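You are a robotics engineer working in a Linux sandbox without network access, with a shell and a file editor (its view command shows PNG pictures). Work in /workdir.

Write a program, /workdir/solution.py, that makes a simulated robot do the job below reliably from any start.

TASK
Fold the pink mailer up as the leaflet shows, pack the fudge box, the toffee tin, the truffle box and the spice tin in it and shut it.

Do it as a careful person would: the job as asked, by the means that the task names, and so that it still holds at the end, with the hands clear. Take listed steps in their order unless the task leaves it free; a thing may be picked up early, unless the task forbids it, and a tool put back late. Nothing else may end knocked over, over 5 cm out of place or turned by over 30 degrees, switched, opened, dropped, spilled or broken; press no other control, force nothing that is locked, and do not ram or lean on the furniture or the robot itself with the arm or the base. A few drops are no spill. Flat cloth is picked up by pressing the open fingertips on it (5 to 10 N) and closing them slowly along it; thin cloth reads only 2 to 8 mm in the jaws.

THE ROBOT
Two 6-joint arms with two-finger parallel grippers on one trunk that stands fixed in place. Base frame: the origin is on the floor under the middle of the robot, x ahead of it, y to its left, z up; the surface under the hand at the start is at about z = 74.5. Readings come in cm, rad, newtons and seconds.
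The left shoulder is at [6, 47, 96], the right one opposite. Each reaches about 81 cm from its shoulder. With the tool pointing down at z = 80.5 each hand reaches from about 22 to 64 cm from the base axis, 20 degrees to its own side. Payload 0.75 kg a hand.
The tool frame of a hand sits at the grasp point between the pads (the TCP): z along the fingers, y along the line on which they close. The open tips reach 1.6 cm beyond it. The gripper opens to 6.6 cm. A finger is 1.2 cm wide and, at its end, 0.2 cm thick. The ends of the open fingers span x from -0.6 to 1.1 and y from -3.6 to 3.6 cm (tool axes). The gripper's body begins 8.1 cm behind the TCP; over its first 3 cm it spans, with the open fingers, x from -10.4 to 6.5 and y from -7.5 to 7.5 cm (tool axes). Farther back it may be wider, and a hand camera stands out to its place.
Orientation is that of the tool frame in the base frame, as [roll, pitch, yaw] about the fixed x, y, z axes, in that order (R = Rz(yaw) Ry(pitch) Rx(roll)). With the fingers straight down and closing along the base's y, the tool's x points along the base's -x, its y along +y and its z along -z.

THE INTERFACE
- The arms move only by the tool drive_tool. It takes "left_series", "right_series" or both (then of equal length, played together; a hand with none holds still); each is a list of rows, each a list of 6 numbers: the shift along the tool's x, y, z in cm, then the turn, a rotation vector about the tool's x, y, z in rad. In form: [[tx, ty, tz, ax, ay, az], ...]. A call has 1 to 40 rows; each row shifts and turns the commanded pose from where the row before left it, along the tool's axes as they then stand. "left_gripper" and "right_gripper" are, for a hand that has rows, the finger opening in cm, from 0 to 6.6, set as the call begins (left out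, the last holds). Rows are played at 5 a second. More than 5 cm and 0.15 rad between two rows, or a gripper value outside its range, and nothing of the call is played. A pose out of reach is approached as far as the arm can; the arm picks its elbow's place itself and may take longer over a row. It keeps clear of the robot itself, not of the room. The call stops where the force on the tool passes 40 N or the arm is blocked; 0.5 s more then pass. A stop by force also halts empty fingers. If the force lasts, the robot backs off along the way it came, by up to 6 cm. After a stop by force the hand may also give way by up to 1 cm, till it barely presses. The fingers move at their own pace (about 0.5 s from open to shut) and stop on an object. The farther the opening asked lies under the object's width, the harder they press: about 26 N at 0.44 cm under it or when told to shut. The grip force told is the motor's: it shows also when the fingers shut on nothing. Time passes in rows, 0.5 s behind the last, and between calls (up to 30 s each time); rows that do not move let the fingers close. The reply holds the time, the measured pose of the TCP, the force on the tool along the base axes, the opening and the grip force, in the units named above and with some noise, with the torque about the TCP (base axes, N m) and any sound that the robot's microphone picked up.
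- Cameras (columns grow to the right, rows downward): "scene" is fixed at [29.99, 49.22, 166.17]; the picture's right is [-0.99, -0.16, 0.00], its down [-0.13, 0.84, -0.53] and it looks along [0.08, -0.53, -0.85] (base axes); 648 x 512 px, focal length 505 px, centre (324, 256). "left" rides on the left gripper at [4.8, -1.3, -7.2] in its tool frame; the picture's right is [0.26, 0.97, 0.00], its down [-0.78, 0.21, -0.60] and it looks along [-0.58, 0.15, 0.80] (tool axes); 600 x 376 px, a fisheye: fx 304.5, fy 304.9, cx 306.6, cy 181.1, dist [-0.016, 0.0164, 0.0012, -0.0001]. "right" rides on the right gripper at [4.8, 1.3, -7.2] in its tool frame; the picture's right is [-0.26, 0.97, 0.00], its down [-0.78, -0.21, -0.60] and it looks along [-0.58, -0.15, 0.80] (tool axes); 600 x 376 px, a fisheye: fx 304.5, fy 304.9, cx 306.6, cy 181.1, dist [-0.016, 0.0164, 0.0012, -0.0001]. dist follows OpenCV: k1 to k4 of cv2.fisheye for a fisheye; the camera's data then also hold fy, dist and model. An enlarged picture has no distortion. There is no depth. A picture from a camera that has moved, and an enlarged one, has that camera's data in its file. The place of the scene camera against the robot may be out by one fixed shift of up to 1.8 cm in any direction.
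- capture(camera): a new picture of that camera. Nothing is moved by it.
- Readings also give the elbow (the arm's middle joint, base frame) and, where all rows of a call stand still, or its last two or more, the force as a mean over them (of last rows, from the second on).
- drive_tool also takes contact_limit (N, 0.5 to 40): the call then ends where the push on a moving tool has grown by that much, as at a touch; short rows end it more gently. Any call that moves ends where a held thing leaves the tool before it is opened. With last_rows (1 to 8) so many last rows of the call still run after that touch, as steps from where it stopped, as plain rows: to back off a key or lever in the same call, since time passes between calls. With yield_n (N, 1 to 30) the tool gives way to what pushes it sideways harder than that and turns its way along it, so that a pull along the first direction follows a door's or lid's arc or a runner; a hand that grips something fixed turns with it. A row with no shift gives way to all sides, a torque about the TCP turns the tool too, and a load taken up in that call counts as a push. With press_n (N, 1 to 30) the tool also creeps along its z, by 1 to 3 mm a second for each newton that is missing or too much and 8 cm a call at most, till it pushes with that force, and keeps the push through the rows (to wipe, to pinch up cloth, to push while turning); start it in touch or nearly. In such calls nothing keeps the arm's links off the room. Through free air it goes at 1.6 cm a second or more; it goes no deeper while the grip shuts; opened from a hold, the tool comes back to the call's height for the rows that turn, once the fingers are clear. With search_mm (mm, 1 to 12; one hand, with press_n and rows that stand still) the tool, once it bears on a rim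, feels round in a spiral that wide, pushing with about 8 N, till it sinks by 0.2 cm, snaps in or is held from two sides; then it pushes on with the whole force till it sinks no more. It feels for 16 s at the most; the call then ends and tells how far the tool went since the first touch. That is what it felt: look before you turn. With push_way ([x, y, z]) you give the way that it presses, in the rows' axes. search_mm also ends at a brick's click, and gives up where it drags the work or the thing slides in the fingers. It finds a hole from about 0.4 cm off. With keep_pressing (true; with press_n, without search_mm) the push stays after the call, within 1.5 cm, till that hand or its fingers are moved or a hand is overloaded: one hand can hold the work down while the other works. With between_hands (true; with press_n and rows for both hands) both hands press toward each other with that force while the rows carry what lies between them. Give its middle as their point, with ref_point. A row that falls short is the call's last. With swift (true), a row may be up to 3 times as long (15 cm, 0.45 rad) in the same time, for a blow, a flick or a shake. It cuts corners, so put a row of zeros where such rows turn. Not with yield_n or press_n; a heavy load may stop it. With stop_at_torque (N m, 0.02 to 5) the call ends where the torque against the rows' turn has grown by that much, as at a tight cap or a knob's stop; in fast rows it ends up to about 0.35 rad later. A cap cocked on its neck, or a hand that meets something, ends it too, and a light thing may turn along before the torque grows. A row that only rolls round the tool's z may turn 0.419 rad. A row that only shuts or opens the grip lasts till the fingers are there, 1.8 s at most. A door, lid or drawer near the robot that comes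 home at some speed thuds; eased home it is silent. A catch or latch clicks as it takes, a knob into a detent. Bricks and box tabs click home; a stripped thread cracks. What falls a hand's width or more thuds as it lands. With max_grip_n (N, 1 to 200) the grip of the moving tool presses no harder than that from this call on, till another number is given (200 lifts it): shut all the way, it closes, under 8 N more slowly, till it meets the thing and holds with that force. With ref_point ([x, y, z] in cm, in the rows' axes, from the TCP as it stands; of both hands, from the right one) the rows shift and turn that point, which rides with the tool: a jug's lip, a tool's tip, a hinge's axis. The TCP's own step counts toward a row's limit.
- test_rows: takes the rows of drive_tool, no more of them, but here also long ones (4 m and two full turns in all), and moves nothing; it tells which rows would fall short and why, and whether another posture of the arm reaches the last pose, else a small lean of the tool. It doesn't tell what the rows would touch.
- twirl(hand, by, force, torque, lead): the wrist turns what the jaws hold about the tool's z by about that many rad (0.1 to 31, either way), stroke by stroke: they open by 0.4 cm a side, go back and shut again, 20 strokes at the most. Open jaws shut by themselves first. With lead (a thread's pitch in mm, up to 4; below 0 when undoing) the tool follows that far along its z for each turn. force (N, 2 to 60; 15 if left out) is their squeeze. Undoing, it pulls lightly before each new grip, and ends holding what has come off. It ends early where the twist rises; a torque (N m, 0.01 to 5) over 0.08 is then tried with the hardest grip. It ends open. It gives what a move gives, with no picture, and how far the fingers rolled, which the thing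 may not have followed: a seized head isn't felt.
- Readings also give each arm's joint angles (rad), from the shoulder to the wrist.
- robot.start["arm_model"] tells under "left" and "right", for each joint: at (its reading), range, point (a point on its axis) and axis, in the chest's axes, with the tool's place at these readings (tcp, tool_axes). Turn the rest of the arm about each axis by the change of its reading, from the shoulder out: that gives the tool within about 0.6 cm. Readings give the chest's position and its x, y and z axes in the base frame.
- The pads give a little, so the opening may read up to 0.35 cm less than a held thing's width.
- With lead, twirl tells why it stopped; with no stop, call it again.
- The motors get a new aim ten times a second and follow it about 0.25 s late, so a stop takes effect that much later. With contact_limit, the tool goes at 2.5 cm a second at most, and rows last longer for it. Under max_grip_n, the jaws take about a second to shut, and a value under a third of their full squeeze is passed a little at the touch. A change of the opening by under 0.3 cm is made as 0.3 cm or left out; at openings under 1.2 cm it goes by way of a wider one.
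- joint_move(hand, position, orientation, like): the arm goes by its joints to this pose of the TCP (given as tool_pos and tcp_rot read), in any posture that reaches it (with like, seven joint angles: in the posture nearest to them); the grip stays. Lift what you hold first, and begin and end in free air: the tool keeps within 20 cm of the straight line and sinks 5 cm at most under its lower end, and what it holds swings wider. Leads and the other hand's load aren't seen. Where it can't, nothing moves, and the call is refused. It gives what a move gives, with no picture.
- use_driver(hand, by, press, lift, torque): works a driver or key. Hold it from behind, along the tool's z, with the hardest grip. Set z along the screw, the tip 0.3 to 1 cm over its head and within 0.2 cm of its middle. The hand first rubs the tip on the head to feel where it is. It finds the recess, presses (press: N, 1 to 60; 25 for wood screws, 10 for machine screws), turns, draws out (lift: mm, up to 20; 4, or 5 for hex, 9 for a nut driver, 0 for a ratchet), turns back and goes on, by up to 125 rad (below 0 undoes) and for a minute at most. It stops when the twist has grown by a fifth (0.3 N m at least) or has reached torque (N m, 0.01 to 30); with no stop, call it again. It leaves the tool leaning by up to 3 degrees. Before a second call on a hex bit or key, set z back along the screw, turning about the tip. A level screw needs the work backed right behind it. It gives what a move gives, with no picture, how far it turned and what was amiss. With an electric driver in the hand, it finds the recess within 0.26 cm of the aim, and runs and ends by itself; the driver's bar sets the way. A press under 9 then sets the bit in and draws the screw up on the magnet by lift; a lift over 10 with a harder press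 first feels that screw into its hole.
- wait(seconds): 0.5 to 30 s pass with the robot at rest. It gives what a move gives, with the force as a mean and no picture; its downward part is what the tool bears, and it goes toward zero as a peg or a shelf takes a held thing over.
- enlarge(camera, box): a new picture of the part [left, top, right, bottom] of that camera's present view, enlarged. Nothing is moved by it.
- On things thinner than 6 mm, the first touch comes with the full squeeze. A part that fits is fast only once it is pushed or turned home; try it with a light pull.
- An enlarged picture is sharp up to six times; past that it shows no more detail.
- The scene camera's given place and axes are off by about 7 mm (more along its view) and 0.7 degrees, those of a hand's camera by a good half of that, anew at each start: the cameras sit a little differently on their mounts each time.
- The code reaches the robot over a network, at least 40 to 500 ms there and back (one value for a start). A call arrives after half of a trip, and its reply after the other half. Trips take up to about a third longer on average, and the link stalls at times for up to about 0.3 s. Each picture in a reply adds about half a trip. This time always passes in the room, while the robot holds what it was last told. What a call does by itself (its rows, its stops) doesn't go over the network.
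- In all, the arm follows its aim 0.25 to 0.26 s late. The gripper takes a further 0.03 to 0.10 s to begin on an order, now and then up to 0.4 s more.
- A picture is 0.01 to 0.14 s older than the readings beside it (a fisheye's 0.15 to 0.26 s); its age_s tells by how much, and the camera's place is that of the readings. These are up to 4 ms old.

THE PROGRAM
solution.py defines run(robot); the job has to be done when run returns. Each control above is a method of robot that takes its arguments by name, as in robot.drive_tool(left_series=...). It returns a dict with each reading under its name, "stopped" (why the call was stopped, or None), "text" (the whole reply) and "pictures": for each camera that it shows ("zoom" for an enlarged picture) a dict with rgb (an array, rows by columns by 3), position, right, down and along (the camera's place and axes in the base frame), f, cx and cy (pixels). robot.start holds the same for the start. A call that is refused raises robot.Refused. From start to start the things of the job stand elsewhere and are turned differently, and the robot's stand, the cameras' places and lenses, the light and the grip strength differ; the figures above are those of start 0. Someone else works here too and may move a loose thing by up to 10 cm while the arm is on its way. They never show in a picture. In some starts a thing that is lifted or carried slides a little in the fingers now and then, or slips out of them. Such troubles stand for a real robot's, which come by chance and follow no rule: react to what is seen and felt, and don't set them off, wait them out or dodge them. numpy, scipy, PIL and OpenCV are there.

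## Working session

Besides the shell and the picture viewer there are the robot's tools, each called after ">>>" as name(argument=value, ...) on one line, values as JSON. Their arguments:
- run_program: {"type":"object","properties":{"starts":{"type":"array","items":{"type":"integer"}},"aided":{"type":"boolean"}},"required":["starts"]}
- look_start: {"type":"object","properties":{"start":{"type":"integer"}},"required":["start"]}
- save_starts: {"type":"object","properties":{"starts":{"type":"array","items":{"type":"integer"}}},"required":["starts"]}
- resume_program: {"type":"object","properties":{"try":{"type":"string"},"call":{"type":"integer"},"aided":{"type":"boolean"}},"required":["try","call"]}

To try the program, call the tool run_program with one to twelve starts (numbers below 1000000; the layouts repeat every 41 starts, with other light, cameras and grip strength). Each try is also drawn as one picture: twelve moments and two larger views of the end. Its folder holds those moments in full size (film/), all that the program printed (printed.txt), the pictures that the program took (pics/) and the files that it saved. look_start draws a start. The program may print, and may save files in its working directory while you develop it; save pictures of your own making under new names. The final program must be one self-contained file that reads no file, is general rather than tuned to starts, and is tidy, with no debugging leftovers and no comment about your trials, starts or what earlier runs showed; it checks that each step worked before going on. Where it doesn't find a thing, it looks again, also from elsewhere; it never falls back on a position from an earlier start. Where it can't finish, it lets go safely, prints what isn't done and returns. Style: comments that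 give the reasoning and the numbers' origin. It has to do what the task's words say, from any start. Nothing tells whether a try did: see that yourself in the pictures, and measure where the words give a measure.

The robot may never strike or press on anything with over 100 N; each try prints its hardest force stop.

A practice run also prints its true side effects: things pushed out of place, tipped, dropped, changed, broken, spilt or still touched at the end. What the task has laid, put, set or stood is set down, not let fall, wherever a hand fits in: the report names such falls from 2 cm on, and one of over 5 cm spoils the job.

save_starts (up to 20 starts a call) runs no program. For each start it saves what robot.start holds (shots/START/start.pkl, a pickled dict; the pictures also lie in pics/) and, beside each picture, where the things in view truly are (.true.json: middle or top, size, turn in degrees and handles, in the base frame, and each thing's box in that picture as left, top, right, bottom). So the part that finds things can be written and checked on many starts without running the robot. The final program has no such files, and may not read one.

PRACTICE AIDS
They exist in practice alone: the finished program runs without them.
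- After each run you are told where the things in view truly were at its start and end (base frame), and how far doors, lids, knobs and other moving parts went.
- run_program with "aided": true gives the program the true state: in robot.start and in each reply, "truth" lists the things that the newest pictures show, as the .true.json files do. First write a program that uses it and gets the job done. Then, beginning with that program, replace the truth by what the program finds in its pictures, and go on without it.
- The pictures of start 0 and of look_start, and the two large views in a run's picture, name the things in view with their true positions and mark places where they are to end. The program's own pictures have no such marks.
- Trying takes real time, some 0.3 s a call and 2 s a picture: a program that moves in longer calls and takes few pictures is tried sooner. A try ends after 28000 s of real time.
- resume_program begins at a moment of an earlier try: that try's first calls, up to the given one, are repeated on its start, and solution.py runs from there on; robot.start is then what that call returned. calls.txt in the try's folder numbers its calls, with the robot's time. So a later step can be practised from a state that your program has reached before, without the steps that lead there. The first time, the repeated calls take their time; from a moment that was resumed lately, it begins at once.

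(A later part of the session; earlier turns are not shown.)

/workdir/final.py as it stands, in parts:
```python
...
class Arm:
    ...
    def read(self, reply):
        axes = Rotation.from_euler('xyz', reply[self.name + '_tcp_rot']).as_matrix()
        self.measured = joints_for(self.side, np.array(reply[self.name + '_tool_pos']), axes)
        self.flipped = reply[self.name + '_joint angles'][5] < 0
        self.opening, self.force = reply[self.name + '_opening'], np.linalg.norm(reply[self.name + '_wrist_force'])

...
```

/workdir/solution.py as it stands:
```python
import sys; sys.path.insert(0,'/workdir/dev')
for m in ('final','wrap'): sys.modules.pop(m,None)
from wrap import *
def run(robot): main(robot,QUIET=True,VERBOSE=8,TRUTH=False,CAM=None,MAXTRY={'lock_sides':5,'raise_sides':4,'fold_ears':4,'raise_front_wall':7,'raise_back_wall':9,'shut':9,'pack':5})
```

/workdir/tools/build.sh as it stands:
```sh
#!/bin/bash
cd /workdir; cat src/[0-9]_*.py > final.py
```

```bash
cd /workdir; cat src/6_fold.py
```

```text
# ----------------------------------------------------------------------------------- folding

# A crease springs back to about half of the angle that it was bent to, so each is bent well past
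# its place. Way points are given for the left side and mirrored.
FLOOR_SPOTS = np.array([(1, -3), (3, -3), (3, -7), (-3.5, -7)])
EAR_SPAN, EAR_GRIP = 5.23, {'front': -8.4, 'back': 9.0}  # from its crease to its rim; u at which it is pinched
AT_SLAB = SLAB_FACE + HALF_DEPTH + CARD / 2             # x of the mailer when its back wall lies against the slab
SHOULDER_DOWN, SHOULDER_PLAY = np.eye(6)[1], 0.045      # rad between the aims at which it sinks and rises
PRY_HOVER, PRY_HEIGHT = np.array([1.1, 0.7]), 3.2       # beside an edge and above the table, clear of the hand's error
# Tilt, lean along the edge and swivel of the hand in the two goes of a pry.
PRY_STYLES = (((20, 15, 12), (40, 15, 15)), ((13, 20, 25), (33, 10, 10)), ((13, 10, 10), (25, 20, 15)))


def scoop(out, tilt, along, finger):
    """Axes of an open hand whose given finger lies toward out and lowest, leaning along the edge too."""
    level = np.c_[finger * np.cross(Z, out), finger * out, -Z]
    return rot(out, -along) @ rot(np.cross(Z, out), tilt) @ level


def from_front(tilt, lean_about_u=0):
    """Closing along v and leaning toward the front wall, the camera's bracket away from the lid."""
    return rot(X, -lean_about_u) @ rot(Y, -tilt) @ DOWN @ rot(Z, 180)


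def chain_of(side, angles):
    return {on_side(side, part): angle for part, angle in zip(CHAIN, angles)}


class Folder(Eyes):
    """The moves that make a tray of the flat blank."""

    place = None

    def angle(self, part, side=0):
        return self.mailer.angles[on_side(side, part) if side else part]

    def point(self, panel, angles, point):
        return card_point(panel, {**self.mailer.angles, **angles}, point)

    def until(self, done, move, failure, tries=5):
        """Makes the move and looks, till it is seen to be done."""
        self.attempt, self.caution = 0, 0.0
        for attempt in range(tries):
            if done():
                return
            self.attempt = attempt
            try:
                move()
            except Setback as setback:
                print('Trying again:', setback)
                self.recover()
            self.look()
        if not done():
            raise GiveUp(failure)

    def recover(self):
        """Opens the fingers off whatever they pinch and draws the hands back."""
        for arm in self.arms:
            arm.load_radius = 0.0
            try:
                self.play({arm: arm.q[None]}, {arm: arm.opening + 1.5}, max_grip_n=200)
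                self.withdraw([arm], back=5, up=1)
            except Setback:
                pass

    def either_hand(self, planner):
        """The better of the two hands' plans; the hands take turns at being favoured."""
        return min((planner(arm) for arm in self.arms),
                   key=lambda plan: plan.cost + 0.3 * (plan.arm is self.arms[self.attempt // 2 % 2]) * (self.attempt > 1))

    def release(self, plan):
        if plan.holder is not None:
            self.withdraw([self.other(plan.arm)], up=3)

    def perform(self, plan, step):
        self.begin(plan)
        self.follow({plan.arm: plan.stroke}, step)
        self.release(plan)

    # Getting under the flat card.

    def pry_plan(self, arm, u, ear):
        """Two goes at an ear's edge: the first leaves it a little off the table, so that the second, with the
        finger laid flatter, slides under it."""
        edge, out, strokes = np.array([u, 14.23 * arm.side, 0]), arm.side * Y, []
        points = edge + [1.5 * out + 3 * Z, PRY_HOVER @ (out, Z), PRY_HEIGHT * Z - 1.6 * out]
        for (i, styles), finger, way in itertools.product(enumerate(PRY_STYLES), (1, -1), (1, -1)):
            axes = [rot(Z, way * swivel) @ scoop(out, tilt, way * along, finger) for tilt, along, swivel in styles]
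            corners = [tip(finger, grip) - 0.5 * np.sign(each[2, 0]) * X for each in axes for grip in (OPEN, OPEN, 3.6)]
            strokes.append(Stroke([*points, *points], np.repeat(axes, 3, 0), corners, OPEN,
                                  cost=0.2 * ((i - self.attempt) % len(PRY_STYLES))))
        return self.plan(arm, strokes, [{}, {}, {ear: 40}] * 2, pressers(arm.side, FLOOR_SPOTS), bare=7.2, sink=1.3)

    def pry(self, plan):
        self.begin(plan)
        self.lift_edge(plan.arm, plan.stroke[:2], PRY_HEIGHT)
        self.approach({plan.arm: plan.stroke[3:]})
        self.lift_edge(plan.arm, plan.stroke[3:5], PRY_HEIGHT - 1)
        self.release(plan)

    def lift_edge(self, arm, stroke, height):
        """Lifts a flat ear by friction on its cut edge.

        The lower corner of one finger is set on the table and closed against the edge with a weak grip,
        which keeps the push even while the hand rises along the edge's arc. The table's pressure is dosed
        with the shoulder joint alone, since friction hides such small forces from the readings.
        """
        out = self.mailer.axes @ (arm.side * Y)

        def corner(q):
            """How far the finger's corner is beside the edge and above the table."""
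            position, axes = pose_of(arm.side, q)
            return np.array([out, Z]) @ (position + axes @ stroke.tips[0] - self.mailer.to_base(stroke.points[1])) + PRY_HOVER

        self.follow({arm: stroke}, 1)
        lead = arm.commanded - arm.measured
        slack, sinking = lead[1], (corner(arm.q) - corner(arm.q + 1e-3 * SHOULDER_DOWN))[1] / 1e-3
        touch = np.outer(np.linspace(0.25, 1, 4), SHOULDER_DOWN) * (corner(arm.q)[1] + 0.55) / sinking
        self.play({arm: arm.commanded + arm.errors[:6] + touch}, raw=True)
        position, axes = arm.pose()
        inward = np.linspace(arm.q, joints_for(arm.side, position - max(corner(arm.q)[0] - 0.3, 0) * out, axes), 4)
        self.play({arm: inward + lead + 0.002 * SHOULDER_DOWN}, {arm: 1.6}, hold=3, raw=True, max_grip_n=4.5)
        lead = (arm.commanded - arm.measured) * (1 - SHOULDER_DOWN)
        self.play({arm: [arm.q + lead + (slack + 0.004) * SHOULDER_DOWN]}, hold=0, raw=True)
        lead = (arm.commanded - arm.measured) * (1 - SHOULDER_DOWN) + (slack - SHOULDER_PLAY) * SHOULDER_DOWN
        (position, axes), rise = arm.pose(), np.linspace(0, height, int(height / 0.35) + 1)[:, None]
        arc = joints_for(arm.side, position + 1.15 * rise * Z - (EAR_SPAN - np.sqrt(EAR_SPAN ** 2 - rise ** 2)) * out, axes)
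        self.play({arm: np.r_[[arm.q + 0.015 * SHOULDER_DOWN], arc] + lead}, hold=0, raw=True)
        position, axes = arm.pose()
        self.play({arm: arm.line([(position + 1.5 * (out + Z), axes)], 1)}, {arm: OPEN}, hold=0, max_grip_n=200)

    def is_near_slab(self):
        """Nearer than this, the hand has room to swing the back wall only as far as upright."""
        return self.mailer.origin[0] < 28

    def tilt_plan(self, arm, wall):
        """Pinches a raised ear and swings the stiffer wall that carries it up and over. On the way the ear is bent
        outward, or it would come to stand on the floor and stop the wall."""
        side, ear, u, strokes = arm.side, on_side(arm.side, wall + ' ear'), EAR_GRIP[wall], []
        peak = 90 if self.is_near_slab() else 122
        swings = np.clip((-9, 20, 40, 62, 85, 105, 122, 90, peak / 2), self.angle(wall), peak)
        entry = np.array([self.point(ear, {ear: self.angle(ear) - 15}, (u, side * v, -0.8)) for v in (17.5, 16.4, 12.5)])
        entry[:, 2] = np.maximum(entry[:, 2], (2.5, 0.45, 0.45))
        level = panel_frames(self.mailer.angles)[0][NAMES.index(wall)]
        turns = np.sign(u) * (swings - swings[0])
        for bend, outward in itertools.product((61, 53, 45), (17, 27)):
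            bends = bend, bend, 0.8 * bend, 0.4 * bend, -4, -0.7 * outward, -outward, -4, 24
            shapes = [{wall: swing, ear: angle} for swing, angle in zip(swings, bends)]
            frames = [panel_frames(shape)[0][NAMES.index(ear)] for shape in shapes]
            held = [self.point(ear, shape, (u, side * 11.3, CARD / 2)) for shape in shapes]
            for swivel, slip in itertools.product(range(-40, 41, 10), (0, 0.15, 0.3, 0.45, 0.6)):   # the pads can turn on the card
                axes = [level @ lean(side, 44) @ rot(Y, swivel)] * 3
                axes += [frame @ lean(side, 89) @ rot(Y, swivel + slip * turn) for frame, turn in zip(frames, turns)]
                strokes.append(Stroke([*entry, *held], axes, [tip(side, 4.5)] * 3 + [tip()] * len(held), [4.5] * 3 + [0] * len(held),
                                      cost=0.01 * (abs(swivel) + bend - 45 + 120 * slip)))
        return self.plan(arm, strokes, [{}] * 3 + shapes, pressers(side, [(3, -3), (0, -7), (-3.5, -7), (3, -12), (2, -17.5)]), bare=6)

    def tilt(self, plan):
        self.begin(plan)
        self.follow({plan.arm: plan.stroke[:4]}, 0.8, hold=2)
        if plan.arm.opening < 0.08:
            raise Setback('the card is not between the fingers')
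        self.follow({plan.arm: plan.stroke[3:]})
        self.let_go([plan.arm], 3.5, back=6)
        self.release(plan)

    def lift_by_ear(self, wall):
        """The next move toward getting the front or back wall off the table by one of its ears. Where the hands have
        no room or reach, the mailer is first slid so that the ears come nearer to the middle of their range."""
        u = np.sign(EAR_GRIP[wall]) * 8.4

        def is_raised(arm):
            return self.point(on_side(arm.side, wall + ' ear'), {}, (u, 14.23 * arm.side, 0))[2] > 0.7

        def planner(arm):
            tilting = self.tilt_plan(arm, wall)
            if is_raised(arm):
                return tilting._replace(cost=tilting.cost - 0.1 * self.angle(wall + ' ear', arm.side))
            prying = self.pry_plan(arm, u, on_side(arm.side, wall + ' ear'))
            return prying._replace(cost=prying.cost + tilting.cost + 1)

        plan = self.either_hand(planner)
        if plan.cost > 12:
            self.drag(self.free_place([self.mailer.origin[0] - np.sign(u) * 2.5]))
        elif is_raised(plan.arm):
            self.hopes = {wall: 38 if self.is_near_slab() else 54, on_side(plan.arm.side, wall + ' ear'): 5}
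            self.tilt(plan)
        else:
            self.hopes = {on_side(plan.arm.side, wall + ' ear'): 22}
            self.pry(plan)

    def raise_back_wall(self):
        """The leaflet is in a flat blank's way, but with the lid half up it can be slid out for the full swing."""
        def move():
            if self.is_near_slab() and self.angle('back') > 24:
                self.drag(self.free_place((33, 31)))
            else:
                self.lift_by_ear('back')

        self.until(lambda: self.angle('back') > 44, move, 'the back wall does not stay up', 12)

    # Front wall and ears.

    def free_place(self, depths):
        """The place at one of these x that is most nearly central and square to the robot, with a clear way
        there and with room for the fingers beyond the side walls."""
        start = self.mailer.vector()[:3]
        outline = np.r_[(self.mailer.rim()[::5] - self.mailer.origin) @ self.mailer.axes, [(0, 23.5, 0.5), (0, -23.5, 0.5)]]

        def cost(place):
            gaps = self.room.gap(np.array([Mailer(*pose).to_base(outline) for pose in np.linspace(start, place, 5)[1:]]))
            return (crowding(gaps[-1].min() - 1) + crowding(gaps.min()) + 20 * (gaps < 0.3).mean()
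                    + np.abs(place - (depths[0], 0, 0)) @ (0.05, 0.02, 0.04))

        return min(np.array(list(itertools.product(depths, range(-12, 9, 2), range(-10, 11, 5)))), key=cost)

    def drag(self, place):
        """Both hands slide the mailer: they press on its flat side walls, or take the finished tray between them."""
        there, spots, is_tray = Mailer(*place, self.mailer.angles), {}, self.mailer.is_locked(-1)
        for arm in self.arms:
            options, force = pressers(-arm.side, [(1, -17.5), (4, -17.5)]), -10 * Z
            if is_tray:
                options, force = [Stroke([(0, 9 * arm.side, 3)], lean(arm.side, tilt, bearing, roll))
                                  for tilt in (42, 52) for bearing in (80, 95, 110, 125) for roll in (0, 90, -90)], -7 * arm.side * Y
            costs = sum(self.rate(arm, options, [{}], 2.2, 0, mailer)[0] for mailer in (self.mailer, there))
            spots[arm] = self.pressing(options[costs.argmin()], force)
        self.approach(spots)
        self.follow(spots, 0.8)
        pull = 3 * unit(there.origin - self.mailer.origin + 1e-6 * Z)
        self.play({arm: loaded(arm.side, self.carried(arm, spot, place, 0.8, 2.3), pull + there.axes @ spot.loads[-1], tip())
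                   for arm, spot in spots.items()})
        self.mailer = there
        self.withdraw(self.arms, back=4 * is_tray, up=3 - 2 * is_tray)

    def carried(self, arm, stroke, place, step=1.0, turn=5.0):
        """Rows in which the hand keeps the stroke's last pose on the mailer while that goes to place."""
        start = self.mailer.vector()[:3]
        count = int(max(np.linalg.norm((place - start)[:2]) / step, abs(place[2] - start[2]) / turn)) + 2
        poses = [stroke.pose(Mailer(*pose), -1) for pose in np.linspace(start, place, count)]
        return joints_for(arm.side, *(np.array(part) for part in zip(*poses)))

    def settle(self):
        """Brings the mailer far enough from the slab for a hand at its front wall."""
        self.place = self.free_place((36.5, 38))
        self.until(lambda: self.is_settled(1), lambda: self.drag(self.place), 'the mailer does not slide to its working place')

    def is_settled(self, leeway):
        return (np.abs(self.mailer.vector()[:3] - self.place - (0.7 * leeway, 0, 0)) < leeway * np.array((2, 3, 6))).all()

    def settled(self, move):
        """The move, unless the pushes so far have shifted the mailer so that it has to be slid back first."""
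        return lambda: move() if self.is_settled(1.5) else self.drag(self.place)

    def raise_front_wall(self):
        self.until(lambda: self.angle('front') > 38, self.settled(lambda: self.lift_by_ear('front')), 'the front wall does not stay up', 10)

    def fold_ear(self, arm, part):
        """The shut fingers come behind an ear and push it round till it lies against its wall."""
        side, ear, sense = arm.side, on_side(arm.side, part), 1 if part == 'back ear' else -1
        now = self.mailer.angles[ear]
        # Angle, height on the wall, distance from the ear's crease, distance behind it.
        table = [(now, 3.2, 8, 2), (now, 3.2, 4, 1.6)]
        table += [(swing, np.interp(swing, (20, 100), (3, 1.7)), np.interp(swing, (60, 110), (3.8, 4.3)), 0.2)
                  for swing in np.linspace(now + 5, 170, 9)]
        table += [(swing, 2, 4.3, 0.2) for swing in (130, 100, 70)] + [(60, 4, 8, 1.5)]
        points = [self.point(ear, {ear: swing}, (sense * (HALF_DEPTH + up), side * (9 + out), -behind)) for swing, up, out, behind in table]
        shapes = [{ear: max(row[0], 85) if i > 10 else row[0]} for i, row in enumerate(table)]
        strokes = [Stroke(points, [lean(side, tilt, 90 + sense * np.interp(row[0], (30, 150), (first, then)), roll) for row in table])
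                   for tilt in (52, 40, 30) for first in (0, 15) for then in (0, -20, -40) for roll in (0, 90, -90)]
        self.hopes = {ear: 85, part.split()[0]: self.angle(part.split()[0])}
        self.perform(self.plan(arm, strokes, shapes, pressers(side, [(0, -3), (0, -7), (2, -13)])), 1.2)

    def fold_ears(self):
        for arm, part in itertools.product(self.arms, ('back ear', 'front ear')):
            self.until(lambda: self.angle(part, arm.side) > 68, self.settled(lambda: self.fold_ear(arm, part)),
                       'an ear does not stay folded', 7)

    # Side walls.

    def side_plan(self, arm, slant):
        """The shut fingers' way behind a side wall, and the other hand's hold on the slanted front wall.

        The fingertips lift near the rim, which would jam on the fingers if they went farther under a flat wall.
        Once the wall is steep they slide down past its inner creases, which are not to bend yet, and push it over.
        """
        now = self.angle('outer', arm.side)
        table = np.array([      # the fingertips' v and w, and the wall's angle
            (24, 2.5, 0), (23, 0.5, 0), (20.3, 0.5, 4), (19.7, 2.9, 18), (18.7, 5.5, 32), (17, 7.8, 46), (14.7, 9.5, 58), (12.4, 10.3, 70),
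            (11.3, 7.5, 74), (10.3, 4.8, 79), (9, 4.9, 95), (7.1, 4.4, 115), (10, 4.6, 85), (13.5, 4.2, 62), (20, 5, 53)])
        points = np.c_[np.full(len(table), -1), table[:, :2] * (arm.side, 1)]
        strokes = [Stroke(points, lean(arm.side, tilt, bearing, roll), cost=0.01 * abs(tilt - 44))
                   for tilt in (37, 44, 51) for bearing in (60, 75, 90) for roll in (0, 180)]
        holds = [Stroke([(-HALF_DEPTH, -arm.side * v, 0) + 2.1 * slant @ Z], slant @ lean(-arm.side, tilt, 90, roll), cost=0.004 * tilt + 0.03 * v)
                 for v in (0, 2) for tilt in (5, 15, 25) for roll in (90, -90)]
        return self.plan(arm, strokes, [{'front': 75, on_side(arm.side, 'outer'): max(angle, now)} for angle in table[:, 2]], holds, bare=6)

    def lift_side(self, arm):
        """To let the fingers under a side wall, the other hand rocks the tray on its back crease by some 15 degrees.
        It then lets the front wall lean, whose ear would else pin the side wall down, and at last draws back the
        tray, which creeps away when let go."""
        holder, slant = self.other(arm), rot(Y, -15)
        plan = self.side_plan(arm, slant)
        upright, foot = slant.T @ plan.holder.axes[0], plan.holder.points[0] - 2.1 * slant @ Z
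        rock = Stroke(foot + [2.1 * Z, (0.1, 0, 3.9), (0.55, 0, 5.6), 2.1 * slant @ Z], [upright] * 3 + [slant @ upright])
        self.hopes = {'front': self.angle('front'), on_side(arm.side, 'outer'): 53}
        self.grasp(holder, self.front_grasp(foot[1], upright))
        self.approach({arm: plan.stroke})
        self.follow({holder: rock[:3]})
        self.follow({arm: plan.stroke[:3]}, 0.8)
        self.follow({holder: rock[2:]}, 0.8, hold=0)
        self.push([holder], -7 * Z, hold=0)
        self.follow({arm: plan.stroke[2:]}, 1)
        self.withdraw([arm], back=4)
        self.carry(holder, plan.holder, self.place - 1.2 * X)
        self.let_go([holder], OPEN)

    def raise_sides(self):
        """They have to stay steep: once front and back wall stand, the ears pin a flat wall down, whereas a steep
        one pushes them in."""
        for arm in self.arms:
            self.until(lambda: self.angle('outer', arm.side) > 38, lambda: self.lift_side(arm), 'a side wall does not come up')

    def front_grasp(self, v, axes, short=0.0):
        """The stroke that takes the front wall between the fingers and stands it up, to short of upright."""
        u, slant = min(self.point('front', {}, (-11.5, v, 0))[0] + 2, -HALF_DEPTH), rot(Y, -short)
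        w, axes = 3.4 if any(item.packed for item in self.room.items) else 2.1, slant @ axes
        return Stroke([(u, v, w) - 6.5 * axes[:, 2], (u, v, w), (-HALF_DEPTH, v, 0) + w * slant @ Z], axes, grips=(OPEN, OPEN, 0))

    @staticmethod
    def pinch(point, axes, opening):
        return Stroke([point - 6 * axes[:, 2], point, point], axes, grips=(opening, opening, 0))

    def grasp(self, arm, stroke):
        self.approach({arm: stroke}, park=True)
        self.follow({arm: stroke[:2]}, 1.5)
        self.follow({arm: stroke[1:]}, 0.6, hold=3)
        if not 0.08 < arm.opening < 1.6:
            raise Setback('the wall is not between the fingers')

    def carry(self, arm, stroke, place):
        self.play({arm: self.carried(arm, stroke, place)})
        self.mailer = Mailer(*place, self.mailer.angles)

    def carry_margin(self, arm, stroke, place):
        rows = self.carried(arm, stroke, place)
        return joint_margin(rows).min() if np.abs(np.diff(rows, axis=0)).max() < 1 else -1

    def nearest_turn(self, yaw):
        return self.mailer.yaw + (yaw - self.mailer.yaw + 180) % 360 - 180

    def turn(self, x, y, yaw):
        """Slides the mailer by its front wall to this place."""
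        near = self.nearest_turn(yaw)
        options = [(arm, self.front_grasp(v, lean(1, 0, 90, roll)), np.array([x, y, goal]))
                   for arm in self.arms for v in (-4, 4) for roll in (90, -90) for goal in (near - 360, near, near + 360)
                   if abs(goal - self.mailer.yaw) < 230]
        arm, stroke, place = max(options, key=lambda option: self.carry_margin(*option))
        self.hopes = {'front': self.angle('front')}
        self.grasp(arm, stroke)
        self.carry(arm, stroke, place)
        self.let_go([arm], OPEN)

    def turn_to(self, x, yaw, within):
        self.until(lambda: (np.abs(self.mailer.vector()[:3] - (x, 0, self.nearest_turn(yaw))) < within).all(),
                   lambda: self.turn(x, 0, yaw), 'the mailer cannot be turned')

    def roll_in(self, arm, side, midway):
        """Raises a side wall and rolls its inner half over the ears.

        The inner finger folds the inner wall down, close to its creases so that the outer one of them gives
        first, while the outer finger keeps the wall upright. The squeeze comes low down, where it swings the
        tabs over their slots.
        """
        top, inner = self.angle('top', side), self.angle('inner', side)
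        over = np.interp(top + inner, (20, 50), (7.5, 5.6))     # a wall that has been rolled before stands lower
        # The inner fingertip's v and w, tilt, opening, inward push, and the three creases.
        table = np.array([
            (21, over - 2.5, 45, 0, 0, 47, top, inner), (14.3, over - 2.2, 45, 0, 0, 47, top, inner), (12, over - 0.5, 45, 0, 1, 67, top, inner),
            (10.2, over, 45, 0, 2, 82, top, inner), (9.6, 8, 45, 3.7, 2, 84, top, inner), (8, 8.2, 45, 3.7, 3, 90, 35, inner),
            (6.8, 7.3, 44, 3.7, 3, 90, 55, inner), (6.2, 5.9, 30, 3.7, 3, 90, 80, max(inner, 15)), (5.8, 4.5, 14, 3.7, 3, 90, 90, 30),
            (5.7, 3.3, 3, 3.7, 2, 90, 90, 45), (6.4, 2.8, 0, 3, 1, 90, 90, 55), (6.4, 0.9, 0, 3, 1, 90, 90, 65), (8.4, 1.4, 0, 1, 0, 90, 88, 88)])
        v, w, tilts, grips, pushes = table[:, :5].T
        strokes = [Stroke(np.c_[1.6 + 0 * v, side * v, w],
                          [from_front(np.interp(tilt, (10, 32), (last, first)), side * tilt) for tilt in tilts],
                          [tip(side, grip) for grip in grips], grips, np.outer(pushes, -side * Y), 0.01 * (abs(last - first) + first))
                   for first in (0, 7, 14, 21, 28) for last in (21, 28, 35)]
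        stroke = self.plan(arm, strokes, [chain_of(side, row[5:]) for row in table], bare=9.5, beside=self.other(arm).q).stroke
        self.hopes = chain_of(side, (90, 85, 95))
        self.approach({arm: stroke})
        self.follow({arm: stroke[:4]}, 1)
        midway()
        self.follow({arm: stroke[3:]}, 1)
        self.set_grip([arm], 0, hold=3)
        self.slide_tabs_in(arm)

    def slide_tabs_in(self, arm):
        """The squeezed tabs stand just over their slots, held up by the pad: with a weak grip it drags them down."""
        self.push([arm], -4 * Z, hold=2, max_grip_n=6)
        self.push([arm], -14 * Z, hold=3)
        self.let_go([arm], 4, back=8)

    def seat(self, arm, side):
        """Presses the rolled wall's top down till the tabs click home."""
        spots = [Stroke([(-2.5, 8.5 * side, 6.4)], rot(Y, -tilt) @ DOWN @ rot(Z, roll), cost=0.01 * abs(tilt - 22))
                 for tilt in (12, 22, 32) for roll in (90, -90, 180)]
        descent = self.pressing(self.plan(arm, spots, [{}], bare=3.5, beside=self.other(arm).q).stroke, -18 * Z)
        self.hopes = chain_of(side, (90, 91, 89))
        self.approach({arm: descent})
        self.follow({arm: descent}, 0.8, hold=2)
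        self.withdraw([arm], up=3)

    def lock_side(self, holder, side, midway=lambda: None):
        self.look(holder)
        self.roll_in(self.other(holder), side, midway)
        self.look(holder)
        if self.mailer.is_locked(side):
            self.seat(self.other(holder), side)

    def reseat(self, side):
        """For a wall that holds without having clicked: its tabs stand on the floor beside the slots."""
        arm = self.right if side > 0 else self.left
        self.grasp(arm, self.pinch((1.6, 9 * side, 1.6), from_front(25), 3))
        self.slide_tabs_in(arm)
        self.look()
        if self.mailer.is_locked(side):
            self.seat(arm, side)

    def back_against_slab(self):
        """Feels for the slab and eases off again, since a wall that leans inward is in the rolled wall's way."""
        position, axes = pose_of(1, self.left.goal)
        hold = Stroke([(position - self.mailer.origin) @ self.mailer.axes], self.mailer.axes.T @ axes, tips=0)
        self.carry(self.left, hold, np.array([AT_SLAB, self.mailer.origin[1], self.nearest_turn(180)]))
        for _ in range(2):
            self.push([self.left], -10 * X - 4 * Z, hold=2)
        eased = joints_for(1, self.left.pose()[0] + 0.35 * X, axes)
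        self.play({self.left: loaded(1, eased[None], -4 * Z, tip())}, hold=2)
        self.mailer = Mailer(AT_SLAB + 0.35, *self.mailer.vector()[1:3], {**self.mailer.angles, 'back': 87})

    def lock_at_slab(self):
        """Front and back wall must both stand upright while the first side is rolled in, and only one hand
        is free to hold: so it pinches the front wall and backs the back wall against the slab, the last
        bit of the way only when the side wall has passed the edge of the lid's wing."""
        self.turn_to(35, 180, (4, 4, 20))
        near, clear = (np.array([x, 0, self.nearest_turn(180)]) for x in (AT_SLAB + 1.4, 33))
        stroke = self.front_grasp(-5.5, lean(-1, 15, 90, -90), 5)
        self.hopes = {'front': 86}
        self.grasp(self.left, stroke)
        try:
            self.carry(self.left, stroke, near)
            self.hopes = {'front': 86, 'back': 79}
            self.mailer = self.mailer.folded(self.hopes)
            self.lock_side(self.left, 1, self.back_against_slab)
        except Setback:
            self.let_go([self.right], self.right.opening + 2)
            raise
        finally:        # at the slab it overhangs the table's edge, so it is never let go there
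            self.travel({self.right: self.parking(self.right)})
            self.carry(self.left, stroke, clear)
            self.mailer = self.mailer.folded({'front': 53, 'back': 47})     # unless the side wall holds them up
            self.hopes = {**chain_of(1, (90, 90, 90)), 'front': 85, 'back': 85}
        self.let_go([self.left], OPEN)

    def lock_second_side(self):
        """The finished wall keeps front and back upright now, and is a handle for the other hand."""
        self.turn_to(33, 180, (2.5, 4, 12))
        self.grasp(self.right, self.pinch((-1.5, 9, 3.4), from_front(25), 4))
        self.push([self.right], -6 * Z)
        self.lock_side(self.right, -1)
        self.let_go([self.right], 4)

    def lock_sides(self):
        for side, lock in ((1, self.lock_at_slab), (-1, self.lock_second_side)):
            clicks = self.clicks
            self.until(lambda: self.mailer.is_locked(side) and (self.clicks > clicks or self.attempt > 3),
                       lambda: self.reseat(side) if self.mailer.is_locked(side) else lock(), 'a side wall does not lock', 7)
```

```bash
cd /workdir; sed -n 1,40p src/1_geometry.py; cat src/5_look.py
```

```text
"""Folds the pink mailer, packs the two boxes and the two tins in it and shuts it.

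The mailer is kept as a model of hinged panels that is fitted to the hand cameras' pictures after
every move. Each move is laid out in the mailer's own frame, checked in the pictures and done again
if it has not taken. Lengths are in cm, forces in N, joints in rad and all other angles in degrees.
"""
import itertools
import re
from collections import namedtuple

import cv2
import numpy as np
from scipy.ndimage import map_coordinates
from scipy.spatial import cKDTree
from scipy.spatial.transform import Rotation

X, Y, Z = np.eye(3)
TABLE = 74.5
SLAB_FACE, SLAB_BOTTOM, SLAB_TOP = 17.35, 76.0, 81.3    # the plate that the arms stand on
DOWN = np.diag([-1.0, 1.0, -1.0])                       # fingers down, closing along y
OPEN = 6.6


class Setback(Exception):
    """A move could not be carried through; the hands withdraw and it may be done again."""


class GiveUp(Exception):
    """The job cannot be finished."""


# ---------------------------------------------------------------------------------- geometry

def unit(vector):
    return np.asarray(vector, float) / np.linalg.norm(vector)


def rot(axis, degrees):
    x, y, z = unit(axis)
    cross, angle = np.array([[0, -z, y], [z, 0, -x], [-y, x, 0]]), np.radians(degrees)

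# ----------------------------------------------------------------------------------- looking

def viewpoint(arm, target, distance, tilt, bearing, roll=0, aim=19):
    """Tool pose from which the camera sees the target at aim off the fingers' line: 19 degrees is just beyond their tips."""
    axes = lean(arm.side, tilt, bearing, roll)
    return target - axes @ (distance * rot(Y, -aim) @ Z + arm.mount[0]), axes


class Eyes(Hands):
    """Keeps the model of the mailer and of the things up to date."""

    def __init__(self, robot):
        super().__init__(robot)
        self.hopes = {}

    def view(self, arm):
        return View(arm, self.robot.capture(camera=arm.name)['pictures'][arm.name], self.other(arm))

    def can_go(self, arm, pose, room=3):
        q = joints_for(arm.side, *pose)
        return joint_margin(q) > 0.1 and self.gaps(arm, q[None], OPEN, joints_for(-arm.side, *self.parking(self.other(arm))))[0] > room

    def retire(self, poses):
        """Takes the open hands to poses in free air and makes sure of the robot's aim there."""
        self.travel(poses, dict.fromkeys(poses, OPEN))
        for arm in poses:
            if arm.adrift or arm.flipped or np.abs(arm.measured - arm.commanded - JOINT_LAG.mean(0)).max() > 0.05:
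                self.anchor(arm)

    def calibrate(self):
        """Finds the flat blank and, from views of it in unlike postures, how the joints' zeros and the
        cameras' mounts are off. That takes the fingertips' error from several millimetres to about one."""
        wide = np.r_[8.0, 8.0, 20.0] ** 2
        estimate = np.r_[self.mailer.vector(), np.zeros(24)]
        covariance = np.diag(np.r_[wide, np.full(len(CREASES), 0.1), ARM_ERRORS ** 2, ARM_ERRORS ** 2])
        # Target on the blank (u, v), distance, tilt, bearing, roll.
        postures = [((7, 14), 36, 0, 90, 0), ((6, 12), 22, 50, 90, 0), ((12, 11), 22, 35, 30, 0), ((8, 13), 20, 20, 60, -90),
                    ((14, 11), 24, 30, 45, 180), ((4, 13), 20, 25, 100, 90), ((12, 10), 26, 40, 70, 0)]
        good = dict.fromkeys(self.arms, 0)
        for turn, ((u, v), *posture) in enumerate(postures * 2):
            if turn >= len(postures) and min(good.values()) >= 4:
                break
            poses = {arm: viewpoint(arm, self.mailer.to_base((u, 0, 0)) + v * arm.side * Y, *posture) for arm in self.arms}
            poses = {arm: pose for arm, pose in poses.items() if self.can_go(arm, pose)}
            try:
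                self.retire({arm: poses.get(arm, self.parking(arm)) for arm in self.arms})
            except Setback:
                continue
            for arm in poses:
                view, results = self.view(arm), []
                for spread, reach in ((0, (0, 0)), (1, (12, 36))):      # where it was, else wherever it has been put
                    guess, prior = estimate.copy(), covariance.copy()
                    prior[:3, :3] += spread * np.diag(wide)
                    if spread or not good[arm]:
                        guess[:3] = locate([view], self.mailer, *reach).vector()[:3]
                    new, new_covariance, found = fit([view], guess, estimate, prior, (20, 14, 10, 7, 5, 3, 3))
                    surprise = (new - estimate) @ np.linalg.solve(prior, new - estimate)
                    results.append((found - 0.01 * surprise - 0.15 * spread, new, new_covariance))
                    view.place(arm.errors)
                merit, new, new_covariance = max(results, key=lambda result: result[0])
                if merit > 0.35:
                    estimate, covariance, good[arm] = new, new_covariance, good[arm] + 1
                    self.mailer = Mailer(*estimate[:3])
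                    for each in self.arms:
                        each.errors = estimate[errors_of(each.side)]
            if self.room.leaflet is None and any(good.values()):
                self.room.note_leaflet(self.mailer)
        if min(good.values()) < 3:
            raise GiveUp('the flat mailer was not found')

    def outlooks(self, arm, mailer, holder):
        """Poses from which the arm can look at the mailer, with the information that each would give."""
        moved = np.isin(EDGE_PANEL, [NAMES.index(name) for name in self.hopes] or EDGE_PANEL)
        target = (mailer.rim()[moved].mean(0) + mailer.to_base((2, 0, 3))) / 2
        poses = [viewpoint(arm, target, *posture) for posture in
                 itertools.product((27, 35), (15, 35, 52, 66), (15, 45, 75, 105, 135), (0, -90, 90, 180))]
        q = joints_for(arm.side, *(np.array(part) for part in zip(*poses)))
        beside = holder.q if holder else joints_for(-arm.side, *self.parking(self.other(arm)))
        near = np.abs(q - arm.q).max(1)
        usable = np.flatnonzero((joint_margin(q) > 0.1) & (self.gaps(arm, q, OPEN, beside) > 3))
        return [(poses[i], q[i], Camera(arm, q[i] - arm.errors[:6], [holder] * bool(holder)).information(mailer), 0.1 * near[i])
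                for i in usable]

    def vantage(self, holder, known):
        """The poses of the free hands that leave least doubt, given the inverse covariance known so far."""
        options, chosen = {arm: self.outlooks(arm, self.likely, holder) for arm in self.arms if arm is not holder}, {}
        enough = np.r_[0.1, 0.1, 0.5, np.full(len(CREASES), 1.5)]
        for arm in [*options, *options]:        # each in turn, then once more in view of the other's choice
            fellow = chosen.get(self.other(arm))
            if options[arm]:
                q, information, costs = (np.array(part) for part in list(zip(*options[arm]))[1:])
                left = np.linalg.inv(known + information + (fellow[2] if fellow else 0)).diagonal(0, 1, 2)
                costs = costs + np.log1p(left / enough ** 2).sum(1)
                if fellow:
                    costs += 99 * (self.gaps(arm, q, OPEN, fellow[1]) < 3)
                chosen[arm] = options[arm][costs.argmin()]
        return {arm: chosen[arm][0] if arm in chosen else self.parking(arm) for arm in options}

    def look(self, holder=None):
        """Fits the mailer to new pictures, from further places as long as they leave it in doubt."""
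        views, errors = [], np.r_[self.left.errors, self.right.errors]
        known, self.likely = np.diag(doubts(self.mailer, self.hopes) ** -2), self.mailer.folded(self.hopes)
        for turn in range(8):
            poses = self.vantage(holder, known)
            try:
                self.retire(poses)
            except Setback:
                pass
            new = [self.view(arm) for arm in poses]
            known = known + sum(view.information(self.likely) for view in new)
            views = views[-2:] + new
            sighting = self.interpret(views, errors)
            if sighting.found > 0.3:
                self.likely = sighting.mailer.trued()
            if sighting.found > 0.4 and (sighting.doubts.max() < 4 or turn):
                self.mailer, self.likely, self.hopes = self.likely, None, {}
                return
        raise GiveUp('the mailer cannot be made out')

    def interpret(self, views, errors):
        return interpret(views, self.mailer, self.hopes, errors)

    def spot(self, item, views, middle, reach):
        """Notes where the item lies, on a board or beside it, if the views show it near this middle."""
        taken = [other.top for other in self.room.items if other is not item and other.top is not None and not other.packed]
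        match, top, yaw = max((Overview(views, np.r_[middle[:2], ground + item.size[2]], reach).find(item, taken)
                               for ground in (BOARD_TOP, TABLE)), key=lambda result: result[0])
        if match < GOOD_MATCH + item.is_pale * PALE_DOUBT / len(views):
            return False
        item.top, item.yaw = np.r_[top[:2], self.room.ground(top) + item.size[2]], yaw
        return True

    def look_across(self, target):
        """A view by the hand on the far side, for when the near one's camera is so overexposed that all tints are lost."""
        arm = self.arms[int(target[1] > 0)]
        for posture in itertools.product((40, 47, 54), (40, 50, 60), (90, 65)):
            pose = viewpoint(arm, target, *posture, aim=24)
            if self.can_go(arm, pose):
                self.retire({arm: pose, self.other(arm): self.parking(self.other(arm))})
                return [self.view(arm)]
        return []

    def scan(self, items):
        """Searches the table for these items from ever more places, each on its own side first."""
        views, items = [], sorted(items, key=lambda item: item.is_pale)
        places = ((36, 33, 0, 90), (42, 36, 15, 20), (50, 38, 25, 60), (32, 26, 20, 20), (36, 16, 10, 60), (50, 18, 20, 45), (42, 50, 10, 20))
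        for turn, (x, y, tilt, bearing) in enumerate(places):
            poses = {arm: viewpoint(arm, np.array([x, y * arm.side, TABLE]), 38, tilt, bearing, aim=24) for arm in self.arms}
            poses = {arm: pose for arm, pose in poses.items() if self.can_go(arm, pose)}
            try:
                self.retire(poses)
                views += [self.view(arm) for arm in poses]
                if turn % 2 == 0 and turn:
                    views += self.look_across(np.array([x, 36 * items[0].side, TABLE]))
            except Setback:
                continue
            for middle_y in (36, 0, -36)[:(turn > 0) + 2 * (turn > 3)]:
                items = [item for item in items if not self.spot(item, views[-8:], (42, middle_y * item.side), 24)]
            if not items:
                return
        raise GiveUp(f'the {items[0].name} was not found')

    def survey(self):
        self.scan(self.room.items)
        self.room.note_boards()

    def find_item(self, item):
        """Looks for the item round where it last was, from several sides because of glare, and then everywhere."""
        arm, views = self.arms[int(item.top[1] < 0)], []
        for posture in ((8, 20), (35, 90), (35, 10), (20, 60, -90), (50, 60)):
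            pose = viewpoint(arm, item.top, 30, *posture, aim=24)
            if self.can_go(arm, pose):
                self.retire({arm: pose, self.other(arm): self.parking(self.other(arm))})
                views.append(self.view(arm))
                if len(views) > 1 and self.spot(item, views, item.top, 13):
                    return
        if not self.spot(item, views + self.look_across(item.top), item.top, 13):
            self.scan([item])
```

```bash
cd /workdir; tools/build.sh; cp final.py solution.py; cp final.py dev/final_run156.py; tools/py -c "import ast;ast.parse(open('/workdir/solution.py').read());print('ok')"; grep -nE "open\(|pickle|truth|/workdir" solution.py
```

```text
ok
```

>>> run_program(starts=[30,31,32,33,34,35,36,37,38,39])

```text
start 30: the program ran to its end; ended at 973 s after 400 calls; force stops 0; side effects: none; picture: runs/156_start30/film.png
truly, at the start (base frame, cm): pink mailer middle [26.1, -8.4, 74.6], turned -88.0 degrees; fudge box middle [41.8, 26.3, 76.3], turned -74.0 degrees; pink mailer inside top [26.5, -8.4, 74.8], turned -88.0 degrees; toffee tin middle [50.6, 28.2, 76.3], turned -85.0 degrees; truffle box middle [40.4, -51.8, 76.3], turned 12.0 degrees; spice tin middle [39.1, -42.8, 76.3], turned 1.0 degrees; pink mailer left back ear middle [34.1, 3.3, 74.6], turned to 0.0 degrees (shut 90.0, open 0.0); pink mailer left lid wing middle [42.8, 2.4, 74.6], turned to 0.0 degrees (shut 90.0, open 0.0); pink mailer left outer wall middle [25.7, 3.8, 74.6], turned to -0.0 degrees (shut 90.0, open 0.0); pink mailer left wall top middle [25.6, 7.0, 74.6], turned to 0.0 degrees (shut 90.0, open 0.0); pink mailer left inner wall middle [25.5, 10.2, 74.6], turned to 0.0 degrees (shut 90.0, open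 0.0); pink mailer back wall middle [34.6, -8.2, 74.6], turned to -0.0 degrees (shut 90.0, open 0.0); pink mailer lid middle [43.0, -7.9, 74.6], turned to -0.0 degrees (shut 90.0, open 0.0); pink mailer left front ear middle [17.3, 2.8, 74.6], turned to -0.0 degrees (shut 90.0, open 0.0); pink mailer tuck flap middle [51.0, -7.7, 74.6], turned to -0.0 degrees (shut 90.0, open 0.0); pink mailer front wall middle [17.5, -8.7, 74.6], turned to 0.0 degrees (shut 90.0, open 0.0)
truly, at the end (base frame, cm): pink mailer middle [36.3, -0.1, 74.6], turned -89.0 degrees; pink mailer right wall top middle [36.4, -9.2, 80.4], turned to 90.7 degrees (shut 90.0, open 0.0); pink mailer left wall top middle [36.2, 8.9, 80.4], turned to 90.5 degrees (shut 90.0, open 0.0); pink mailer right lid wing middle [36.4, -8.4, 78.1], turned to 88.9 degrees (shut 90.0, open 0.0); pink mailer right outer wall middle [36.4, -9.5, 77.6], turned to 89.5 degrees (shut 90.0, open 0.0); pink mailer right inner wall middle [36.4, -8.8, 77.6], turned to 88.6 degrees (shut 90.0, open 0.0); pink mailer lid middle [36.3, -0.1, 80.2], turned to 91.4 degrees (shut 90.0, open 0.0); pink mailer back wall middle [41.9, -0.1, 77.6], turned to 91.0 degrees (shut 90.0, open 0.0); pink mailer left lid wing middle [36.2, 8.1, 78.1], turned to 88.9 degrees (shut 90.0, open 0.0); pink mailer left inner wall middle [36.2, 8.5, 77.6], turned to 88.7 degrees (shut 90.0, open 0.0); pink mailer left outer wall middle [36.2, 9.2, 77.6], turned to 89.5 degrees (shut 90.0, open 0.0); pink mailer front wall middle [30.6, -0.2, 77.5], turned to 89.3 degrees (shut 90.0, open 0.0); pink mailer tuck flap middle [30.9, -0.2, 77.4], turned to 88.2 degrees (shut 90.0, open 0.0); mailer leaflet middle [66.1, -6.6, 87.8], turned -94.0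 degrees; first sweets board middle [46.2, 27.2, 74.9], turned -78.0 degrees; second sweets board middle [39.7, -47.3, 74.9], turned 8.0 degrees
truly, parts that move: pink mailer left back ear turns from 90 (shut) to 0 (open) degrees: 0 at the start, 0 to 89.8 on the way, 89.5 at the end; pink mailer left lid wing turns from 90 (shut) to 0 (open) degrees: 0 at the start, -0.3 to 104.2 on the way, 88.9 at the end; pink mailer left outer wall turns from 90 (shut) to 0 (open) degrees: -0 at the start, -0 to 90.3 on the way, 89.5 at the end; pink mailer left wall top turns from 90 (shut) to 0 (open) degrees: 0 at the start, -0.7 to 94.6 on the way, 90.5 at the end; pink mailer left inner wall turns from 90 (shut) to 0 (open) degrees: 0 at the start, -0.7 to 109.8 on the way, 88.7 at the end; pink mailer back wall turns from 90 (shut) to 0 (open) degrees: -0 at the start, -0 to 91.3 on the way, 91 at the end; pink mailer lid turns from 90 (shut) to 0 (open) degrees: -0 at the start, -4.8 to 91.4 on the way, 91.4 at the end; pink mailer left front ear turns from 90 (shut) to 0 (open) degrees: -0 at the start, -0 to 89.8 on the way, 89.5 at the end
Trying again: the toffee tin is not where it was

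start 31: the program ran to its end; ended at 969 s after 373 calls; force stops 0; side effects: none; picture: runs/156_start31/film.png
truly, at the start (base frame, cm): pink mailer middle [30.6, -7.8, 74.6], turned -79.0 degrees; fudge box middle [46.5, 34.7, 76.3], turned 168.0 degrees; pink mailer inside top [30.9, -7.7, 74.8], turned -79.0 degrees; toffee tin middle [44.0, 26.0, 76.3], turned 157.0 degrees; truffle box middle [44.9, -48.9, 76.3], turned 114.0 degrees; spice tin middle [36.4, -52.0, 76.3], turned 103.0 degrees; pink mailer left back ear middle [36.7, 5.1, 74.6], turned to 0.0 degrees (shut 90.0, open 0.0); pink mailer left wall top middle [27.7, 7.4, 74.6], turned to 0.0 degrees (shut 90.0, open 0.0); pink mailer left outer wall middle [28.3, 4.3, 74.6], turned to -0.0 degrees (shut 90.0, open 0.0); pink mailer left inner wall middle [27.1, 10.6, 74.6], turned to 0.0 degrees (shut 90.0, open 0.0); pink mailer left lid wing middle [45.4, 5.6, 74.6], turned to 0.0 degrees (shut 90.0, open 0.0); pink mailer back wall middle [39.0, -6.2, 74.6], turned to -0.0 degrees (shut 90.0, open 0.0); second sweets board middle [40.7, -50.5, 74.9], turned 110.0 degrees; pink mailer left front ear middle [20.1, 1.9, 74.6], turned to -0.0 degrees (shut 90.0, open 0.0); pink mailer right inner wall middle [34.0, -26.1, 74.6], turned to 0.0 degrees (shut 90.0, open 0.0); pink mailer lid middle [47.2, -4.6, 74.6], turned to -0.0 degrees (shut 90.0, open 0.0)
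truly, at the end (base frame, cm): pink mailer middle [35.1, 0.7, 74.6], turned -85.0 degrees; pink mailer right wall top middle [35.9, -8.3, 80.5], turned to 90.3 degrees (shut 90.0, open 0.0); pink mailer lid middle [35.2, 0.7, 80.2], turned to 91.4 degrees (shut 90.0, open 0.0); pink mailer right lid wing middle [35.9, -7.5, 78.1], turned to 88.9 degrees (shut 90.0, open 0.0); pink mailer right inner wall middle [35.9, -7.9, 77.6], turned to 89.0 degrees (shut 90.0, open 0.0); pink mailer right outer wall middle [35.9, -8.6, 77.6], turned to 89.5 degrees (shut 90.0, open 0.0); pink mailer back wall middle [40.7, 1.2, 77.6], turned to 91.0 degrees (shut 90.0, open 0.0); pink mailer tuck flap middle [29.7, 0.2, 77.4], turned to 88.2 degrees (shut 90.0, open 0.0); pink mailer front wall middle [29.4, 0.2, 77.5], turned to 89.3 degrees (shut 90.0, open 0.0); pink mailer left wall top middle [34.3, 9.7, 80.4], turned to 91.6 degrees (shut 90.0, open 0.0); pink mailer left lid wing middle [34.4, 8.9, 78.1], turned to 88.9 degrees (shut 90.0, open 0.0); pink mailer left inner wall middle [34.3, 9.3, 77.6], turned to 87.7 degrees (shut 90.0, open 0.0); pink mailer left outer wall middle [34.3, 10.0, 77.6], turned to 89.5 degrees (shut 90.0, open 0.0); mailer leaflet middle [72.9, -12.3, 87.8], turned -95.0 degrees; first sweets board middle [45.2, 30.4, 74.9], turned 164.0 degrees
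truly, parts that move: pink mailer left back ear turns from 90 (shut) to 0 (open) degrees: 0 at the start, 0 to 91.4 on the way, 89.5 at the end; pink mailer left wall top turns from 90 (shut) to 0 (open) degrees: 0 at the start, -0.1 to 94.4 on the way, 91.6 at the end; pink mailer left outer wall turns from 90 (shut) to 0 (open) degrees: -0 at the start, -0 to 90.4 on the way, 89.5 at the end; pink mailer left inner wall turns from 90 (shut) to 0 (open) degrees: 0 at the start, 0 to 103.5 on the way, 87.7 at the end; pink mailer left lid wing turns from 90 (shut) to 0 (open) degrees: 0 at the start, 0 to 109.3 on the way, 88.9 at the end; pink mailer back wall turns from 90 (shut) to 0 (open) degrees: -0 at the start, -0 to 91.3 on the way, 91 at the end; pink mailer left front ear turns from 90 (shut) to 0 (open) degrees: -0 at the start, -0 to 90.9 on the way, 89.5 at the end; pink mailer right inner wall turns from 90 (shut) to 0 (open) degrees: 0 at the start, 0 to 109.8 on the way, 89 at the end

start 32: the program ran to its end; ended at 1250 s after 517 calls; force stops 0; side effects: none; picture: runs/156_start32/film.png
truly, at the start (base frame, cm): pink mailer middle [23.5, -6.5, 74.6], turned -86.0 degrees; fudge box middle [31.1, 30.6, 76.3], turned 113.0 degrees; pink mailer inside top [23.9, -6.5, 74.8], turned -86.0 degrees; toffee tin middle [22.6, 27.7, 76.3], turned 102.0 degrees; truffle box middle [47.1, -40.5, 76.3], turned -180.0 degrees; spice tin middle [46.5, -49.5, 76.3], turned 169.0 degrees; pink mailer right back ear middle [32.6, -17.5, 74.6], turned to 0.0 degrees (shut 90.0, open 0.0); pink mailer right lid wing middle [41.1, -15.8, 74.6], turned to 0.0 degrees (shut 90.0, open 0.0); pink mailer left back ear middle [31.1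, 5.5, 74.6], turned to 0.0 degrees (shut 90.0, open 0.0); pink mailer right inner wall middle [24.6, -25.2, 74.6], turned to 0.0 degrees (shut 90.0, open 0.0); pink mailer left outer wall middle [22.7, 5.7, 74.6], turned to -0.0 degrees (shut 90.0, open 0.0); pink mailer right wall top middle [24.4, -22.0, 74.6], turned to 0.0 degrees (shut 90.0, open 0.0); pink mailer left wall top middle [22.5, 8.9, 74.6], turned to 0.0 degrees (shut 90.0, open 0.0); pink mailer right outer wall middle [24.2, -18.8, 74.6], turned to -0.0 degrees (shut 90.0, open 0.0); pink mailer back wall middle [32.0, -6.0, 74.6], turned to -0.0 degrees (shut 90.0, open 0.0); pink mailer left lid wing middle [39.8, 4.8, 74.6], turned to 0.0 degrees (shut 90.0, open 0.0)
truly, at the end (base frame, cm): pink mailer middle [35.3, 0.4, 74.6], turned -86.0 degrees; pink mailer right wall top middle [36.0, -8.6, 80.4], turned to 90.7 degrees (shut 90.0, open 0.0); pink mailer left front ear middle [31.5, 9.2, 77.4], turned to 89.5 degrees (shut 90.0, open 0.0); pink mailer left wall top middle [34.6, 9.4, 80.4], turned to 91.2 degrees (shut 90.0, open 0.0); pink mailer right front ear middle [32.8, -8.8, 77.4], turned to 89.5 degrees (shut 90.0, open 0.0); pink mailer front wall middle [29.6, 0.0, 77.5], turned to 89.4 degrees (shut 90.0, open 0.0); pink mailer tuck flap middle [29.9, 0.0, 77.4], turned to 88.2 degrees (shut 90.0, open 0.0); pink mailer right lid wing middle [36.0, -7.8, 78.1], turned to 88.9 degrees (shut 90.0, open 0.0); pink mailer left lid wing middle [34.8, 8.6, 78.1], turned to 88.9 degrees (shut 90.0, open 0.0); pink mailer right outer wall middle [36.0, -8.9, 77.6], turned to 89.5 degrees (shut 90.0, open 0.0); pink mailer right inner wall middle [35.9, -8.2, 77.6], turned to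 88.6 degrees (shut 90.0, open 0.0); pink mailer left inner wall middle [34.7, 9.0, 77.6], turned to 88.1 degrees (shut 90.0, open 0.0); pink mailer left outer wall middle [34.6, 9.7, 77.6], turned to 89.5 degrees (shut 90.0, open 0.0); pink mailer lid middle [35.4, 0.4, 80.2], turned to 91.4 degrees (shut 90.0, open 0.0); pink mailer back wall middle [40.9, 0.8, 77.6], turned to 91.0 degrees (shut 90.0, open 0.0); first sweets board middle [26.8, 29.1, 74.9], turned 109.0 degrees
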